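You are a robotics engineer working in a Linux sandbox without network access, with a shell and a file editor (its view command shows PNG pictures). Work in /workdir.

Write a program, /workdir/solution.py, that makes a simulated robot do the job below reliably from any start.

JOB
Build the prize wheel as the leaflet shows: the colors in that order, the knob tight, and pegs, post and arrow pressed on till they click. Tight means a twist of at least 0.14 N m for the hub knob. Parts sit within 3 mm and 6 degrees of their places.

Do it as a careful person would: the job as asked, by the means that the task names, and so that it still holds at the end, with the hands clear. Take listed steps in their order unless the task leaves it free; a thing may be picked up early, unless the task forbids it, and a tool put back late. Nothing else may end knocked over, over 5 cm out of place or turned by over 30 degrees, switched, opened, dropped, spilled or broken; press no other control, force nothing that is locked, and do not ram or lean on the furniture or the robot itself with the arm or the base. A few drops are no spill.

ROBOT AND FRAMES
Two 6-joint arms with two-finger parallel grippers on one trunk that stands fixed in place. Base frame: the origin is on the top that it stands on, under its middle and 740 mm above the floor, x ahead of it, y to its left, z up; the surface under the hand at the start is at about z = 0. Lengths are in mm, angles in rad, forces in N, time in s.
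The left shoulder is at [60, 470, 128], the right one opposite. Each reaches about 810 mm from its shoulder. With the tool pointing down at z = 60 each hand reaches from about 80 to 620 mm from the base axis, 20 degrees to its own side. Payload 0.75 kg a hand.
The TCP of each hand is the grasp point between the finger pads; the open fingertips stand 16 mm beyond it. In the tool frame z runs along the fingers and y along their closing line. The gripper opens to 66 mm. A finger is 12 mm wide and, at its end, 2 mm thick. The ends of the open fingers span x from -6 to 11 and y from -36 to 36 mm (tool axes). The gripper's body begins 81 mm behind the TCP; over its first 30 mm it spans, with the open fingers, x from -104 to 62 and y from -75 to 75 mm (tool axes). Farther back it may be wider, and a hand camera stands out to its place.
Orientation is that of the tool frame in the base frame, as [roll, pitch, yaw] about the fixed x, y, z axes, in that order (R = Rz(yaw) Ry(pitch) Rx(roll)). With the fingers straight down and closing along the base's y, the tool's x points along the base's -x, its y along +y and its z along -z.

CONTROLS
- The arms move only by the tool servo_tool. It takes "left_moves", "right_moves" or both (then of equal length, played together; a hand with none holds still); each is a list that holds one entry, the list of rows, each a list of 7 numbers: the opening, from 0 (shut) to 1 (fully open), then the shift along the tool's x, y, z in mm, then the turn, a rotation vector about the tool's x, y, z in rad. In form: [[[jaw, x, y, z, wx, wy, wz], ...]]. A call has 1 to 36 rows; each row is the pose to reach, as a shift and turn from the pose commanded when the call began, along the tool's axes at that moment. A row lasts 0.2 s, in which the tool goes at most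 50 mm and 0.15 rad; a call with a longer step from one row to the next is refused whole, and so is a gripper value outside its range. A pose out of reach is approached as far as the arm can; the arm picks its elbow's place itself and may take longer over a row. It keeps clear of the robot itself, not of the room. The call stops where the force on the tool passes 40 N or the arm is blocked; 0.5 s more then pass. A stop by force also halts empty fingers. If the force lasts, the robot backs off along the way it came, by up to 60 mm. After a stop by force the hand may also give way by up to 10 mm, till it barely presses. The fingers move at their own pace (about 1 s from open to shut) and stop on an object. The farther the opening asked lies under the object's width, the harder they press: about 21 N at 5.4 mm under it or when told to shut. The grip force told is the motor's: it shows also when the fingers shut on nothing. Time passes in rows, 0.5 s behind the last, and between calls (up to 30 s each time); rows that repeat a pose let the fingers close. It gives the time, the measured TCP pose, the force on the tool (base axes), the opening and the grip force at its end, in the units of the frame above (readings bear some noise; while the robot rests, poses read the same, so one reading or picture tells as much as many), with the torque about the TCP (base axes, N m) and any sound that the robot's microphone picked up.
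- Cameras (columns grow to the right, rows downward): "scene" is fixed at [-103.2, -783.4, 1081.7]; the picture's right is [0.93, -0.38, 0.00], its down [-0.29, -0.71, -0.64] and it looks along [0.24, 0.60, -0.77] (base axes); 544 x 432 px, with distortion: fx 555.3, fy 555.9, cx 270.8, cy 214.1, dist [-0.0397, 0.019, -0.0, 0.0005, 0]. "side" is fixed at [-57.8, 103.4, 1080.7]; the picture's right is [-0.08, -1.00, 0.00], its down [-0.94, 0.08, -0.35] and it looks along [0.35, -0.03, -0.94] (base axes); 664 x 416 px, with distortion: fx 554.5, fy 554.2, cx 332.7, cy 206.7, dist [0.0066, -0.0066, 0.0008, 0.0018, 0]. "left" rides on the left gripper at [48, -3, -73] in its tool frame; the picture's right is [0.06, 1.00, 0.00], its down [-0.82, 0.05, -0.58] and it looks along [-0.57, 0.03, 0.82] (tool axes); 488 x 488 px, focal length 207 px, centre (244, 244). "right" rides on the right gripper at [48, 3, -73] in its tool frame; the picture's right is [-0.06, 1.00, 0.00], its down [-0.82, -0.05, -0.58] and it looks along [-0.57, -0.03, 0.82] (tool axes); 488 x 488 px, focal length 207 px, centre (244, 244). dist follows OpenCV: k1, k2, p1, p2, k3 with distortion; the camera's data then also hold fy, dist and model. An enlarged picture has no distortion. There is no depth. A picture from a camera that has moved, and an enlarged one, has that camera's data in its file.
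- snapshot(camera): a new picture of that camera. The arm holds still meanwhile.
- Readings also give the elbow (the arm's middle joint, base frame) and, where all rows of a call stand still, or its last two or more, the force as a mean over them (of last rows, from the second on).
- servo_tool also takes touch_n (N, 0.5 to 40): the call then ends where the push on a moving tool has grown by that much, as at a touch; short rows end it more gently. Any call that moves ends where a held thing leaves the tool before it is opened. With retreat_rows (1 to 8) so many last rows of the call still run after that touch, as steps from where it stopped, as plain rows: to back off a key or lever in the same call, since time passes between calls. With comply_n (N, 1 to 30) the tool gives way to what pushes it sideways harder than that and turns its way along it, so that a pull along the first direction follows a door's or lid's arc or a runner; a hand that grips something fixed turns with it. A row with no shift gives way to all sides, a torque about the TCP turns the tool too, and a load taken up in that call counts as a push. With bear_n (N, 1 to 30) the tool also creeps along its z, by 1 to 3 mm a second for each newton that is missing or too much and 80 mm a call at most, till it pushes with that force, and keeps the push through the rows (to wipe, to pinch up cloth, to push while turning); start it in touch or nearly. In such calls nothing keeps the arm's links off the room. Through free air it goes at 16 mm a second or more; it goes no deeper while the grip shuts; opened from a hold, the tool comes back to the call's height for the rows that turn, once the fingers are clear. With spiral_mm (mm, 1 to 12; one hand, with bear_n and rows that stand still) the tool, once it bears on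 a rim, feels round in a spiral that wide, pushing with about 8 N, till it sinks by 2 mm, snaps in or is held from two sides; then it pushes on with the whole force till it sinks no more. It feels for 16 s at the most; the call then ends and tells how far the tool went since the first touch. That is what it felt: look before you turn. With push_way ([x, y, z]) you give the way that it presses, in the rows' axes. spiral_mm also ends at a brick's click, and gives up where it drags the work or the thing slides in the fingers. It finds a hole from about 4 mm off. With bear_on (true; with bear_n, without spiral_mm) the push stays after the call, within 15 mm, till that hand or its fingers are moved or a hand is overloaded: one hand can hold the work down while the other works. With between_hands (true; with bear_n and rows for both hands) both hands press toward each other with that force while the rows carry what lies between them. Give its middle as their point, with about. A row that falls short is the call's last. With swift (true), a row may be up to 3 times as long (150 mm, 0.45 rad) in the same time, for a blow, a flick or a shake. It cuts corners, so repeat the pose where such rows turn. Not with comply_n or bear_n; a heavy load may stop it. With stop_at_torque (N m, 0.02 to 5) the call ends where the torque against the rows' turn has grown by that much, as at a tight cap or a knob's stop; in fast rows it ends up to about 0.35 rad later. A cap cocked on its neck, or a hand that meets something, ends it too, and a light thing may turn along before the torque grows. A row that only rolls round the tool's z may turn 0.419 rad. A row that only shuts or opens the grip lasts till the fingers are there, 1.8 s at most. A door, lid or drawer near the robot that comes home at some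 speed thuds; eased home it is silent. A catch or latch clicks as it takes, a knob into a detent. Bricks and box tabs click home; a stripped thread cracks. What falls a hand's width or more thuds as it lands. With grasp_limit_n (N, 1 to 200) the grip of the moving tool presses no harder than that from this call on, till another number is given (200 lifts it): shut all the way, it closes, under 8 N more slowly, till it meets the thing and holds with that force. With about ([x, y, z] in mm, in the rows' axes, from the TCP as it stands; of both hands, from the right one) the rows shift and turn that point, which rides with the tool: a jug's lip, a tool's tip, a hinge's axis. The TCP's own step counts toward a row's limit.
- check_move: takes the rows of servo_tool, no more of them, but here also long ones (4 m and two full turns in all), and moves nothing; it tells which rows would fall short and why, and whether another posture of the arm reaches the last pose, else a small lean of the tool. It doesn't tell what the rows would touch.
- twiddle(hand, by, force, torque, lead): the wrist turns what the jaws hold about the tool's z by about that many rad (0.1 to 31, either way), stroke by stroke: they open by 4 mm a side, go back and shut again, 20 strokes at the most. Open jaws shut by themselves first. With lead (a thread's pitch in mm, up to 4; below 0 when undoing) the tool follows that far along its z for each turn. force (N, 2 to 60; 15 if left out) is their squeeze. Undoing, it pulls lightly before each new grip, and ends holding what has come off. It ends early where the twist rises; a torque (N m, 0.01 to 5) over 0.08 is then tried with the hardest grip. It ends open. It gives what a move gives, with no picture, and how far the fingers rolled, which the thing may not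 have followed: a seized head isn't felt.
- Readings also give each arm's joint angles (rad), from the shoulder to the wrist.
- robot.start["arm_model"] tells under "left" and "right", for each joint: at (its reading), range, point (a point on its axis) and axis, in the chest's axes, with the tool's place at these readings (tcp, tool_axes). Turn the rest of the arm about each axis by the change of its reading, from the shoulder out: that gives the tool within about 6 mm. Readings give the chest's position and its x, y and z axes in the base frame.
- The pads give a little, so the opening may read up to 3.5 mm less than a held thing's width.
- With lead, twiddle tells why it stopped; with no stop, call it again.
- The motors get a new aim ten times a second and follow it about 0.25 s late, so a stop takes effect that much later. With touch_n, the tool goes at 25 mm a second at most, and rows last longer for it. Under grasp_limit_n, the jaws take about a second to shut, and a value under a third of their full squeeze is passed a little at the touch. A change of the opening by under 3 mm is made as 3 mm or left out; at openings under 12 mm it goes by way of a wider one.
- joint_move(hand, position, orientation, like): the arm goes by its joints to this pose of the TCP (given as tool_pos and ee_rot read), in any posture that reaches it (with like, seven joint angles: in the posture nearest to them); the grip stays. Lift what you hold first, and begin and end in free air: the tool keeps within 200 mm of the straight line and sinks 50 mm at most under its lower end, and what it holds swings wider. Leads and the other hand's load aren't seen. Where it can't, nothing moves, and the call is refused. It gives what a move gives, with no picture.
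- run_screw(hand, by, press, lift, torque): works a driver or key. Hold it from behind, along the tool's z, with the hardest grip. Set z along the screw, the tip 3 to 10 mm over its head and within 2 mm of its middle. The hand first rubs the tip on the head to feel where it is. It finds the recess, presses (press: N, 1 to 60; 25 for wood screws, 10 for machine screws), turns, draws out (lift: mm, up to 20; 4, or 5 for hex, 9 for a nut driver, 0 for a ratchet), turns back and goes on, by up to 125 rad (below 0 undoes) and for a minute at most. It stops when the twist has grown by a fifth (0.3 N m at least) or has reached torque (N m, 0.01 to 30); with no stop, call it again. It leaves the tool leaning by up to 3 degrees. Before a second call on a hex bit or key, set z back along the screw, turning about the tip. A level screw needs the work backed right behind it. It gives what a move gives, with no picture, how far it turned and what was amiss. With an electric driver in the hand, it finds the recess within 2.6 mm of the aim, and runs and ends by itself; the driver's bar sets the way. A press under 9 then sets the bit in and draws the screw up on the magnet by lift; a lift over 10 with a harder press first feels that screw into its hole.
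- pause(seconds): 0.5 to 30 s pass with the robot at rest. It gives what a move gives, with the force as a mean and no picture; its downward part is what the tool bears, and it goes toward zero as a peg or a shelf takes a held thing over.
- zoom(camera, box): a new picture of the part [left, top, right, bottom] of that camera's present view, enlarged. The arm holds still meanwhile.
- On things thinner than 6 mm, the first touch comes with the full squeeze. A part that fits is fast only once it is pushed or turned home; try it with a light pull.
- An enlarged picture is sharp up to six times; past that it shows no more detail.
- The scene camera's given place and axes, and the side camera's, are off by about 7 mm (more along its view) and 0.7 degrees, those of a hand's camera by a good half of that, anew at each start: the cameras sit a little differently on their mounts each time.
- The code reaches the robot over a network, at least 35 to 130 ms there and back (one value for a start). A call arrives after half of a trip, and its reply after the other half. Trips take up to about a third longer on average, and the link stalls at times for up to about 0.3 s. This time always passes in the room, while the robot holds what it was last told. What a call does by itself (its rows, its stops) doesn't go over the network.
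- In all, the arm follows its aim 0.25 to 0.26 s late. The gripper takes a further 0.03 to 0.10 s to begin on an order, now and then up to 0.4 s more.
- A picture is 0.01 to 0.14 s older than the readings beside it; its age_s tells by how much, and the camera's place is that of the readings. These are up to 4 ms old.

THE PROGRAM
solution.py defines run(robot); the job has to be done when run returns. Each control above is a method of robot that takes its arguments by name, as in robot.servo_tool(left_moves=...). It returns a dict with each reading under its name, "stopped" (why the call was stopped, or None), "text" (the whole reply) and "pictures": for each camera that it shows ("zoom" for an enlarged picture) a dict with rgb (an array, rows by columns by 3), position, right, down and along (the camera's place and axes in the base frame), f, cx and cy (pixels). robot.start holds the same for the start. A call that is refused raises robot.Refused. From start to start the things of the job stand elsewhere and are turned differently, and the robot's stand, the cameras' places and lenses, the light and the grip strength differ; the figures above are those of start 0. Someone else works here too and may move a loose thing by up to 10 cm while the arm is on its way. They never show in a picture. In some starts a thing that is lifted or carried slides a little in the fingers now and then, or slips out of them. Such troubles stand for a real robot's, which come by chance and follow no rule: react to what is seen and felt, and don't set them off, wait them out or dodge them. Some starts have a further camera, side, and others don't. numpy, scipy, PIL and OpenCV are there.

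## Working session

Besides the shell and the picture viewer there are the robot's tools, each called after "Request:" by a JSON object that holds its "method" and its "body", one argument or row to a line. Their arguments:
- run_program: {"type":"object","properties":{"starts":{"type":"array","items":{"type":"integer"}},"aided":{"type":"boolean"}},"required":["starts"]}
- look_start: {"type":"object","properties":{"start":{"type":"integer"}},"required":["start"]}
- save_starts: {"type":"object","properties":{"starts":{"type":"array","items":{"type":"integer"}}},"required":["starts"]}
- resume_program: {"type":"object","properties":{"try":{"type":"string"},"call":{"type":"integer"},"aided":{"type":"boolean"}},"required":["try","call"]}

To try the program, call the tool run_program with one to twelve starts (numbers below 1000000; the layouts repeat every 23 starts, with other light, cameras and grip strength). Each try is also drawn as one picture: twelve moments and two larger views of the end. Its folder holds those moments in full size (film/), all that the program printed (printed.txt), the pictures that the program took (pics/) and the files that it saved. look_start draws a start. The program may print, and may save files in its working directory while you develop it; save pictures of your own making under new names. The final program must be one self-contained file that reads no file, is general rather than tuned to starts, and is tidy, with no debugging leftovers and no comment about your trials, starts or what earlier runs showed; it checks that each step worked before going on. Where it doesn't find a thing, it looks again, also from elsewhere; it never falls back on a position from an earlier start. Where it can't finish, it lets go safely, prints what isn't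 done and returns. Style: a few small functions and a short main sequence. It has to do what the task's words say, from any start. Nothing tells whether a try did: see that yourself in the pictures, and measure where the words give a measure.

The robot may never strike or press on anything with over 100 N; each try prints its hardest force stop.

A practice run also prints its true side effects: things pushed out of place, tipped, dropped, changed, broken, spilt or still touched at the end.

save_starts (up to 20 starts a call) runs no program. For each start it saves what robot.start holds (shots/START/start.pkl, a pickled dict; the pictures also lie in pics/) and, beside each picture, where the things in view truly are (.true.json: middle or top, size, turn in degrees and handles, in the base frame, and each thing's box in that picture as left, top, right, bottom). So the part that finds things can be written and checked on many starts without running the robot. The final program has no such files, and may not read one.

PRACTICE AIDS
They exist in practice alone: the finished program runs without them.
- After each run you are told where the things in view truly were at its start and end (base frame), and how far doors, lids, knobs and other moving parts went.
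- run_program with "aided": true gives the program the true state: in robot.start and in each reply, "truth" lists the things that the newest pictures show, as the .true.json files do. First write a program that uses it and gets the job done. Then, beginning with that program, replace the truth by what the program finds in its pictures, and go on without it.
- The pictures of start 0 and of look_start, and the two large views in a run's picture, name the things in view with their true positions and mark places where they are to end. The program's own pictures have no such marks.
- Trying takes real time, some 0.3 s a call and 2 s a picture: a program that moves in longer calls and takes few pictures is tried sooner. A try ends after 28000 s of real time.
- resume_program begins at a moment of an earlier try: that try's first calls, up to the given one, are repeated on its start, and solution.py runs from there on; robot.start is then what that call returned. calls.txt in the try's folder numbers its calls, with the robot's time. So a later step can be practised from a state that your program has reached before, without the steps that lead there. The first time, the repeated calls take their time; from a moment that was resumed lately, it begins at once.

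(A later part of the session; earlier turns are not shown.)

View /workdir/tmp/a.png

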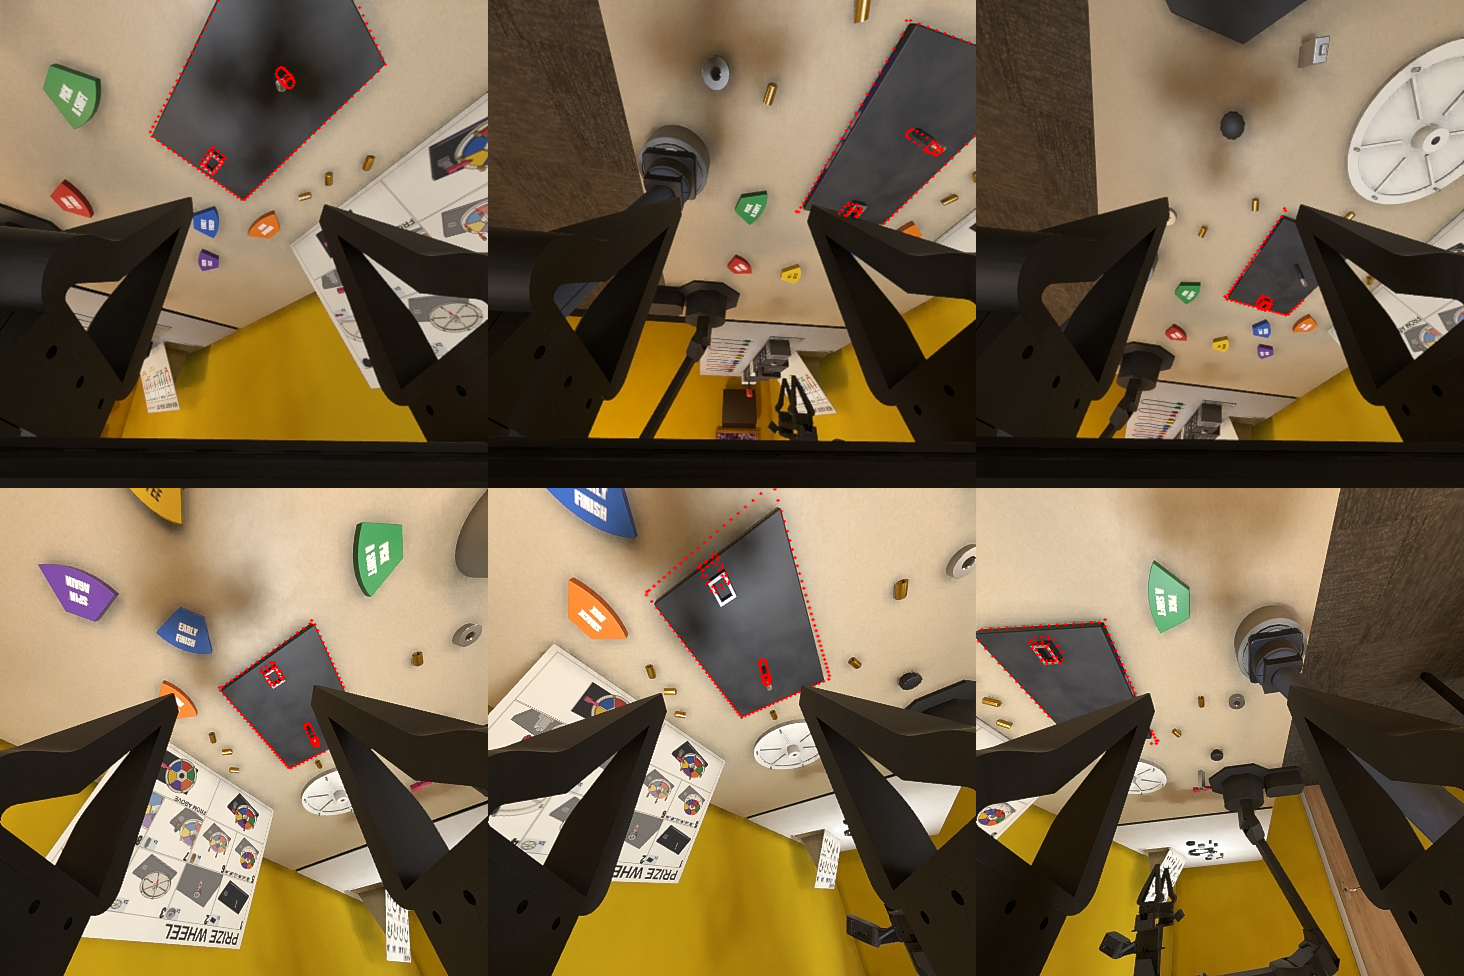

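```bash
cd /workdir && ls -la . src dev lab && wc -l src/*.py && cat build.sh resume.sh
```

```text
.:
total 132
drwxr-xr-x 10 agent agent  4096 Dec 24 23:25 .
drwxr-xr-x 22 root  root   4096 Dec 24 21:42 ..
-rwxr-xr-x  1 agent agent   140 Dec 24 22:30 build.sh
drwxr-xr-x  2 agent agent  4096 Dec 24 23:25 dev
drwxr-xr-x  2 agent agent  4096 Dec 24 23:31 lab
-rw-r--r--  1 agent agent  1052 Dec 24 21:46 mont.py
drwxr-xr-x  2 agent agent  4096 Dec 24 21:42 pics
-rwxr-xr-x  1 agent agent   458 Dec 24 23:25 resume.sh
drwxr-xr-x 24 agent agent  4096 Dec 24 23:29 runs
drwxr-xr-x 14 agent agent  4096 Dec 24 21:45 shots
-rw-r--r--  1 agent agent 75333 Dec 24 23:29 solution.py
drwxr-xr-x  2 agent agent  4096 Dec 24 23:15 src
drwxr-xr-x  3 agent agent  4096 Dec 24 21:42 start0
drwxr-xr-x  2 agent agent  4096 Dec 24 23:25 tmp

dev:
total 88
drwxr-xr-x  2 agent agent 4096 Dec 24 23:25 .
drwxr-xr-x 10 agent agent 4096 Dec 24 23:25 ..
-rw-r--r--  1 agent agent 1618 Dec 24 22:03 an.py
-rw-r--r--  1 agent agent 4438 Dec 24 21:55 ba.py
-rw-r--r--  1 agent agent 2102 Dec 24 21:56 ba2.py
-rw-r--r--  1 agent agent 3503 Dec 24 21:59 base.py
-rw-r--r--  1 agent agent 1171 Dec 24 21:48 e1.py
-rw-r--r--  1 agent agent 2550 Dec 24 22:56 e10.py
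-rw-r--r--  1 agent agent 1152 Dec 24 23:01 e11.py
-rw-r--r--  1 agent agent 1369 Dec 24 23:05 e12.py
-rw-r--r--  1 agent agent  709 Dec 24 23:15 e13.py
-rw-r--r--  1 agent agent  949 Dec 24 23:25 e14.py
-rw-r--r--  1 agent agent 1548 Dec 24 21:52 e2.py
-rw-r--r--  1 agent agent  997 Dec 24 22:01 e3.py
-rw-r--r--  1 agent agent 2049 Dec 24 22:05 e4.py
-rw-r--r--  1 agent agent 2657 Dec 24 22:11 e5.py
-rw-r--r--  1 agent agent 3015 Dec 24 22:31 e9.py
-rw-r--r--  1 agent agent 2520 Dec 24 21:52 edge.py
-rw-r--r--  1 agent agent  649 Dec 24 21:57 km.py
-rw-r--r--  1 agent agent 2596 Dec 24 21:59 km2.py
-rw-r--r--  1 agent agent 2788 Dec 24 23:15 tap.py

lab:
total 116
drwxr-xr-x  2 agent agent 4096 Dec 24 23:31 .
drwxr-xr-x 10 agent agent 4096 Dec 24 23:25 ..
-rw-r--r--  1 agent agent  752 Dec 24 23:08 body.py
-rw-r--r--  1 agent agent 2237 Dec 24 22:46 c1.py
-rw-r--r--  1 agent agent  942 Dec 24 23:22 c2.py
-rw-r--r--  1 agent agent  577 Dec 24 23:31 c3.py
-rw-r--r--  1 agent agent  750 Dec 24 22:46 d1.py
-rw-r--r--  1 agent agent 1478 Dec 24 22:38 fing.py
-rw-r--r--  1 agent agent 1474 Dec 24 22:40 fing2.py
-rw-r--r--  1 agent agent  854 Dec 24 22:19 g1.py
-rw-r--r--  1 agent agent 8609 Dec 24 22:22 g2.py
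-rw-r--r--  1 agent agent  720 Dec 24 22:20 g3.py
-rw-r--r--  1 agent agent  607 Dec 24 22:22 g4.py
-rw-r--r--  1 agent agent 1207 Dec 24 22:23 g5.py
-rw-r--r--  1 agent agent 1623 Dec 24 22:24 g6.py
-rw-r--r--  1 agent agent 1576 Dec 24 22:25 g7.py
-rw-r--r--  1 agent agent 1240 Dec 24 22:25 g8.py
-rw-r--r--  1 agent agent 1723 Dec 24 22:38 lag.py
-rw-r--r--  1 agent agent 1080 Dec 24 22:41 leaf.py
-rw-r--r--  1 agent agent 2764 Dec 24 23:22 lib.py
-rw-r--r--  1 agent agent 2396 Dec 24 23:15 p1.py
-rw-r--r--  1 agent agent  793 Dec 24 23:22 show.py
-rw-r--r--  1 agent agent  391 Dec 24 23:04 st2.py
-rw-r--r--  1 agent agent  848 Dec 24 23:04 st3.py
-rw-r--r--  1 agent agent  407 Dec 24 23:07 st4.py
-rw-r--r--  1 agent agent 1159 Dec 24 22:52 stiff.py
-rw-r--r--  1 agent agent  326 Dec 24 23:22 trace.py

src:
total 84
drwxr-xr-x  2 agent agent  4096 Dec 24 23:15 .
drwxr-xr-x 10 agent agent  4096 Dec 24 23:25 ..
-rw-r--r--  1 agent agent  3060 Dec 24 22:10 a_geo.py
-rw-r--r--  1 agent agent  6095 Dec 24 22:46 b_shapes.py
-rw-r--r--  1 agent agent  7050 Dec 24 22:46 c_fit.py
-rw-r--r--  1 agent agent  3347 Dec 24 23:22 d_model.py
-rw-r--r--  1 agent agent  7439 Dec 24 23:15 e_arm.py
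-rw-r--r--  1 agent agent 10390 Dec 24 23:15 f_find.py
-rw-r--r--  1 agent agent  6310 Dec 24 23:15 g_room.py
-rw-r--r--  1 agent agent  5801 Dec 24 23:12 h_plan.py
-rw-r--r--  1 agent agent  7360 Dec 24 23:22 i_bench.py
-rw-r--r--  1 agent agent  6731 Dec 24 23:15 j_hands.py
  101 src/a_geo.py
  119 src/b_shapes.py
  130 src/c_fit.py
   71 src/d_model.py
  154 src/e_arm.py
  194 src/f_find.py
  128 src/g_room.py
  103 src/h_plan.py
  148 src/i_bench.py
  157 src/j_hands.py
 1305 total
#!/bin/sh
# usage: build.sh [dev files...]
cat src/*.py "$@" > solution.py && python3 -c "import ast;ast.parse(open('solution.py').read())"
#!/bin/sh
# usage: resume.sh run_dir call dev_file : builds solution.py that restores the checkpoint (dev_file defines go(bench))
python3 - "$@" <<'PY'
import sys,base64,glob
d=sorted(glob.glob('/workdir/runs/%s*'%sys.argv[1]))[0]
open('/workdir/tmp/res.py','w').write('BLOB=%r\ndef run(robot):\n    go(restore(robot,BLOB))\n'%base64.b64encode(open('%s/ck_%s.pkl'%(d,sys.argv[2]),'rb').read()))
print(d.split('/')[-1])
PY
./build.sh dev/tap.py $3 tmp/res.py
```

```bash
cd /workdir && cat src/a_geo.py src/b_shapes.py src/c_fit.py
```

```text
"""Builds the prize wheel: bearing, disc, knob, wedges, pegs, post and arrow, in the leaflet's order."""
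import itertools

import cv2
import numpy as np
from scipy import ndimage, optimize
from scipy.spatial.transform import Rotation

# ---------------------------------------------------------------- poses (4 x 4 matrices, mm and rad)

X, Y, Z = np.eye(3)


class Trouble(Exception):
    """A step did not work out."""


def pose(place=(0, 0, 0), turn=(0, 0, 0)):
    out = np.eye(4)
    out[:3, :3] = cv2.Rodrigues(np.array(turn, float))[0]
    out[:3, 3] = place
    return out


def inv(t):
    return np.linalg.inv(t)


def turn_of(t):
    return Rotation.from_matrix(t[:3, :3]).as_rotvec()


def yaw_of(t):
    return np.arctan2(t[1, 0], t[0, 0])


def flat(x, y, yaw=0.0, z=0.0):
    return pose((x, y, z), Z * yaw)


def apply(t, points):
    return np.asarray(points, float) @ t[:3, :3].T + t[:3, 3]


def nudge(t, step):
    """The pose shifted by step[:3] and turned by step[3:] about its own origin, in base axes."""
    out = pose(turn=step[3:]) @ t
    out[:3, 3] = t[:3, 3] + step[:3]
    return out


def gap(a, b):
    """The step that nudges pose a to pose b."""
    return np.r_[b[:3, 3] - a[:3, 3], turn_of(b @ inv(a))]


def raised(t, height):
    return pose(Z * height) @ t


def wrap(angle, period=2 * np.pi):
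    return (angle + period / 2) % period - period / 2


def norm(v):
    return np.linalg.norm(v, axis=-1)


# ---------------------------------------------------------------- the arm's kinematics

SIDE = {"left": 1, "right": -1}
UPPER, FORE, HAND = np.array([60.0, 0, 300]), 300.0, 199.7
LIMITS = np.array([[-3.05, -1.81, 0.03, -3.05, -1.83, -3.05], [3.05, 1.22, 3.10, 3.05, 2.19, 3.05]])
FLANGE = pose(turn=Y * np.pi / 2)
DOWN = pose(turn=Y * np.pi)
CAMERA = {"left": pose((47.7, -2.9, -72.6), (-0.4903, -0.4619, 1.4598)),
          "right": pose((47.7, 2.9, -72.6), (-0.4697, -0.4979, 1.5746))}


def shoulder(name):
    return np.array([60.0, 470 * SIDE[name], 128])


def forward(name, q):
    t = pose(shoulder(name), Z * q[0]) @ pose(turn=Y * q[1]) @ pose(UPPER, Y * (q[2] - np.pi / 2))
    return t @ pose(X * FORE, X * q[3]) @ pose(turn=Y * q[4]) @ pose(X * HAND, X * q[5]) @ FLANGE


def backward(name, t):
    """The joint angles, elbow up, that give this tool pose; None out of reach."""
    wrist = t[:3, 3] - t[:3, 2] * HAND - shoulder(name)
    span, upper = norm(wrist), norm(UPPER)
    if not 20 < span < upper + FORE - 0.01:
        return None
    heading, rise = np.arctan2(wrist[1], wrist[0]), np.arcsin(wrist[2] / span)
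    first = rise + np.arccos((upper ** 2 + span ** 2 - FORE ** 2) / (2 * upper * span))
    second = rise - np.arccos((FORE ** 2 + span ** 2 - upper ** 2) / (2 * FORE * span))
    lean = np.arctan2(UPPER[2], UPPER[0]) - first
    m = (pose(turn=Z * heading) @ pose(turn=-Y * second)).T @ t @ FLANGE.T
    return np.array([heading, lean, np.pi / 2 - lean - second, np.arctan2(m[1, 0], -m[2, 0]),
                     np.arccos(np.clip(m[0, 0], -1, 1)), np.arctan2(m[0, 1], m[0, 2])])


# ---------------------------------------------------------------- the shapes of the parts

class Prism:
    """A convex outline drawn up from one height to another. A hole shows only its mouth."""

    def __init__(self, outline, low, high, hole=False, top=True, foot=True):
        self.corners, self.low, self.high = np.array(outline, float), low, high
        self.hole, self.hides, self.top, self.foot = hole, not hole, top, foot
        sides = np.roll(self.corners, -1, 0) - self.corners
        self.lengths = norm(sides)
        self.ways = sides / self.lengths[:, None]
        self.normals = self.ways[:, ::-1] * [1, -1]
        self.sharp = (self.ways * np.roll(self.ways, 1, 0)).sum(1) < 0.8

    @property
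    def points(self):
        return np.concatenate([np.insert(self.corners, 2, z, 1) for z in (self.low, self.high)])

    def edges(self, eye, step):
        facing = ((eye[:2] - self.corners) * self.normals).sum(1) > 0
        ends = np.r_[0, np.cumsum(self.lengths)]
        count = max(12, int(ends[-1] / step))
        run = (np.arange(count) + 0.5) * ends[-1] / count
        side = np.searchsorted(ends, run) - 1
        rim = self.corners[side] + self.ways[side] * (run - ends[side])[:, None]
        wall = facing[side] & (not self.hole)
        top, bottom = (wall | (eye[2] > self.high)) & self.top, (wall & self.foot) | (eye[2] < self.low)
        points = [np.insert(rim[top], 2, self.high, 1), np.insert(rim[bottom], 2, self.low, 1)]
        ways = [np.insert(self.ways[side][shown], 2, 0, 1) for shown in (top, bottom)]
        count = 0 if self.hole else int((self.high - self.low) / step)
        heights = self.low + (np.arange(count) + 0.5) * (self.high - self.low) / max(count, 1)
        for corner in self.corners[(facing != np.roll(facing, 1)) | (facing & self.sharp)]:
            points.append(np.c_[np.tile(corner, (count, 1)), heights])
            ways.append(np.tile(Z, (count, 1)))
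        return np.concatenate(points), np.concatenate(ways)

    def depths(self, points):
        """How far the points lie outside each face."""
        return np.c_[points[:, :2] @ self.normals.T - (self.normals * self.corners).sum(1),
                     points[:, 2] - self.high, self.low - points[:, 2]]

    def blocks(self, eye, points):
        near = self.depths(points) + 0.25
        change = self.depths(eye[None]) + 0.25 - near
        crossing = -near / np.where(abs(change) < 1e-9, 1e-9, change)
        return np.where(change < 0, crossing, 0).max(1).clip(0) < np.where(change >= 0, crossing, 1).min(1).clip(None, 1)


def ring(radius, count, phase=0.0):
    angles = phase + np.arange(count) * 2 * np.pi / count
    return np.c_[np.cos(angles), np.sin(angles)] * radius


def circle(radius, centre=(0, 0)):
    return ring(radius, 96 if radius > 50 else 40) + centre


def box(length, width, centre=(0, 0)):
    return np.array([[1, -1], [1, 1], [-1, 1], [-1, -1]]) * [length / 2, width / 2] + centre


def turned(outline, angle):
    return np.asarray(outline) @ pose(turn=Z * angle)[:2, :2].T


class Dome:
    """The rounded end of a body of revolution, given as (radius, height) pairs."""
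    hides = False

    def __init__(self, profile):
        self.points = np.concatenate([np.insert(circle(radius), 2, z, 1) for radius, z in profile])
        self.foot = profile[0][1]

    def edges(self, eye, step):
        rays = self.points - eye
        axes = np.linalg.svd(rays.mean(0)[None])[2]
        seen = rays @ axes[1:].T / (rays @ axes[:1].T)
        hull = self.points[cv2.convexHull(seen.astype(np.float32), returnPoints=False)[:, 0]]
        ways = np.roll(hull, -1, 0) - hull
        middles = hull + ways / 2
        keep = middles[:, 2] > self.foot + 0.01
        return middles[keep], ways[keep] / norm(ways[keep])[:, None]


def wedge_outline():
    arc = np.linspace(-0.496, 0.496, 13)
    return np.r_[[[33.4, -16.6]], np.c_[np.cos(arc), np.sin(arc)] * 84.5, [[33.4, 16.6]]] - (WEDGE_RADIUS, 0)


SIXTH = np.pi / 3
PLATE_TOP, AXLE, SOCKET = 18.0, (-37.7, 0), (94.8, 0)
POCKET_FLOOR, RIM_TOP, STUD_RADIUS, WEDGE_RADIUS = 7.5, 12.0, 94.0, 59.0
SHAPES = {
    "base": [Prism(box(245, 170), 3.5, PLATE_TOP, foot=False),
             Prism(circle(5, AXLE), PLATE_TOP, 61), Prism(circle(4, AXLE), 61, 72.3, foot=False),
             Prism(box(28.6, 22.4, SOCKET), PLATE_TOP, 32.7), Prism(box(21.2, 15.4, SOCKET), PLATE_TOP, 32.7, hole=True)],
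    "bearing": [Prism(circle(16), 0, 12), Prism(circle(6.8), 0, 12, hole=True)],
    "disc": [Prism(circle(102), 0, RIM_TOP, foot=False), Prism(circle(86.4), POCKET_FLOOR, RIM_TOP, hole=True),
             Prism(circle(15), POCKET_FLOOR, 30, foot=False), Prism(circle(5.3), 0, 30, hole=True),
             *(Prism(turned(box(56.4, 3.2, (58.2, 0)), k * SIXTH), POCKET_FLOOR, RIM_TOP, foot=False) for k in range(6)),
             *(Prism(circle(2.4, centre), RIM_TOP, 21.4, foot=False) for centre in ring(STUD_RADIUS, 6))],
    "knob": [Prism(circle(16.3), 8.3, 21.2), Prism(circle(10.3), 0, 8.3, foot=False)],
    "wedge": [Prism(wedge_outline(), 0, 14)],
    "peg": [Prism(circle(6.5), 0, 19, top=False), Dome([(6.5, 19), (6.3, 19.9), (5.6, 20.7), (3.5, 21.5), (0.1, 22)])],
    "post": [Prism(box(19.3, 13.8), 0, 54.5), Prism(box(7.5, 4.8), 54.5, 62.5, foot=False)],
    "arrow": [Prism(box(21.7, 15.7), 0, 12.4), Prism(box(18.4, 9, (20, 0)), 0, 8),
              Prism([[29.2, -12], [56, 0], [29.2, 12]], 0, 8.2)],
    "leaflet": [Prism(box(301, 424, (150.5, 0)), -3, 0, foot=False), Prism(circle(35, (48, -90)), 0, 0, hole=True)]}
LYING = pose((-11, 0, 6.5), Y * np.pi / 2)
LEANING = pose((0, 0, 4.5), -Y * np.pi / 3)
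FINGER = [(16, -1.4, 8.3, 0, 2), (-38, -27, 22, 4.5, 23), (-51, -33, 31, 5.5, 27), (-62, -25, 24, 6, 27), (-81, -25, 24, 6, 30)]


def finger_pieces(width):
    """Convex pieces of both fingers in the tool frame. FINGER lists sections: z, x from and to, y from and to."""
    return [np.array([(x, side * (width / 2 + y), z) for z, *spans in sections for x in spans[:2] for y in spans[2:]])
            for side in (1, -1) for sections in zip(FINGER, FINGER[1:])]


# ---------------------------------------------------------------- pictures, and fitting shapes to their edges

class View:
    """A hand camera's picture, with the camera's pose and the mask of the hand's own fingers."""

    def __init__(self, picture, arm, width):
        self.rgb = picture["rgb"]
        self.smooth = cv2.GaussianBlur(np.sqrt(self.rgb.astype(np.float32) + 8) * 20, (0, 0), 0.7)
        self.focal, self.centre = picture["f"], np.array([picture["cx"], picture["cy"]])
        axes = np.array([picture["right"], picture["down"], picture["along"]]).T
        self.camera = pose(picture["position"], Rotation.from_matrix(axes).as_rotvec())
        self.arm, self.width, self.q = arm, width, backward(arm, self.camera @ inv(CAMERA[arm]))
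        self.free = np.ones(self.rgb.shape[:2], np.uint8)

    @property
    def eye(self):
        return self.camera[:3, 3]

    def pixel(self, points):
        local = apply(inv(self.camera), points)
        return local[..., :2] / np.maximum(local[..., 2:], 1e-3) * self.focal + self.centre

    def on_level(self, pixels, height):
        """The points at this height that the pixels show."""
        rays = np.insert((np.asarray(pixels, float) - self.centre) / self.focal, 2, 1, -1) @ self.camera[:3, :3].T
        return self.eye + rays * ((height - self.eye[2]) / np.minimum(rays[..., 2:], -1e-3))

    def sees(self, points):
        return self.sample(self.free, self.pixel(points)[None], cv2.BORDER_CONSTANT)[0] > 0

    def sample(self, image, pixels, border=cv2.BORDER_REPLICATE):
        grid = np.clip(pixels - 0.5, -1e4, 1e4).astype(np.float32)
        return cv2.remap(image, grid[..., 0], grid[..., 1], cv2.INTER_LINEAR, borderMode=border)

    def cover(self, mask, points, margin):
        """Takes a convex thing out of a mask, with a margin in pixels."""
        points = points[apply(inv(self.camera), points)[:, 2] > 2]
        if len(points) > 2:
            hull = cv2.convexHull(np.clip(self.pixel(points), -2e4, 2e4).astype(np.int32))
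            cv2.fillConvexPoly(mask, hull, 0)
            cv2.polylines(mask, [hull], True, 0, 2 * margin)

    def place(self, model, margin=2):
        """Sets the camera's pose by an arm's model and masks the fingers."""
        tool = model.tool(self.q)
        self.camera = tool @ model.mount
        self.free[:] = 1
        for piece in finger_pieces(self.width):
            self.cover(self.free, apply(tool, piece), int(margin * self.focal / 207 + 0.5))

    def colours(self, points):
        """The colours at those of the points that are in view."""
        return self.sample(self.rgb, self.pixel(points)[None])[0][self.sees(points)]

    def edges_near(self, pixels, normals, reach):
        """The offsets along the normals, and the strengths, of the three strongest edges within reach."""
        steps = np.arange(-reach - 1.5, reach + 1.6, 0.5)
        line = pixels[:, None] + normals[:, None] * steps[:, None]
        along = normals[:, None, ::-1] * [1, -1]
        profile = sum(self.sample(self.smooth, line + along * k) for k in (-2.4, -1.2, 0, 1.2, 2.4)) / 5
        slope = norm(profile[:, 2:] - profile[:, :-2])
        peaks = np.where((slope[:, 1:-1] >= slope[:, :-2]) & (slope[:, 1:-1] > slope[:, 2:]), slope[:, 1:-1], 0)
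        best, rows = np.argsort(-peaks, 1)[:, :3], np.arange(len(pixels))[:, None]
        before, top, after = (slope[rows, best + k] for k in range(3))
        return steps[best + 2] + 0.25 * (before - after) / np.minimum(before - 2 * top + after, -1e-6), peaks[rows, best]


def visible_edges(view, shape, where, others=()):
    """Points on the edges of a shape that the view shows, and their directions, in the shape's frame."""
    eye = apply(inv(where), view.eye)
    step = max(0.7, 5 * norm(eye) / view.focal)
    points, ways = (np.concatenate(a) for a in zip(*(prism.edges(eye, step) for prism in shape)))
    seen = view.sees(apply(where, points))
    for solid, place in [(shape, where), *others]:
        back = inv(place)
        for prism in solid:
            if prism.hides and seen.any():
                seen[seen] = ~prism.blocks(apply(back, view.eye), apply(back @ where, points[seen]))
    return points[seen], ways[seen]


class Fit:
    """A fitted pose, the information on it, and the number and share of edge points that support it."""

    def __init__(self, where, info, count, share):
        self.pose, self.info, self.count, self.share = where, info, count, share


def fit(views, shape, guess, slack, reach, others=(), pivot=None):
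    """Moves a shape from its guessed pose till its edges lie on the views' edges.

    slack: how far it may be off, as standard deviations of a nudge (or of a step along and about the pivot's axes);
    reach: how far to seek edges, in mm."""
    where, lever = guess, np.eye(6)
    if pivot is not None:
        lever[:3, 3:] = np.cross(np.eye(3), pivot[:3, 3] - guess[:3, 3]).T
        lever = np.kron(np.eye(2), pivot[:3, :3].T) @ lever
    prior = lever.T @ np.diag(1 / np.square(slack)) @ lever
    info, count, total = np.zeros((6, 6)), 0, 0
    for shrink in (1, 0.6, 0.35, 0.2, 0.1, 0):
        found = []
        for view in views:
            points, ways = visible_edges(view, shape, where, others)
            if len(points):
                width = max(2.0, shrink * reach * view.focal / norm(where[:3, 3] - view.eye))
                pixels = view.pixel(apply(where, points))
                normals = (view.pixel(apply(where, points + ways * 0.1)) - pixels)[:, ::-1] * [1, -1]
                normals /= norm(normals)[:, None] + 1e-9
                found.append((view, points, pixels, normals, width, *view.edges_near(pixels, normals, width)))
        for _ in range(4):
            info, pull, count, total = np.zeros((6, 6)), np.zeros(6), 0, 0
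            for view, points, pixels, normals, width, offsets, strengths in found:
                world = apply(where, points)
                local = apply(inv(view.camera), world)
                misses = offsets - ((view.pixel(world) - pixels) * normals).sum(1)[:, None]
                weights = np.clip(strengths / 6 - 0.3, 0, 1) * np.sqrt(strengths / (strengths[:, :1] + 1e-6))
                weights = weights / (1 + (misses / max(0.7, width / 3)) ** 2) ** 2
                pick = np.arange(len(points)), weights.argmax(1)
                slope = np.c_[normals, -(normals * local[:, :2]).sum(1) / local[:, 2]] * view.focal / local[:, 2:]
                slope = slope @ view.camera[:3, :3].T
                jacobian = np.c_[slope, np.cross(world - where[:3, 3], slope)]
                weight = weights[pick] / max(0.7, width / 3) ** 2
                info += jacobian.T @ (jacobian * weight[:, None])
                pull += jacobian.T @ (weight * misses[pick])
                count += ((abs(misses) < 1.2) & (strengths > 3)).any(1).sum()
                total += len(points)
            where = nudge(where, np.linalg.solve(info + prior, pull + prior @ gap(where, guess)))
    return Fit(where, info, count, count / max(total, 1))
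```

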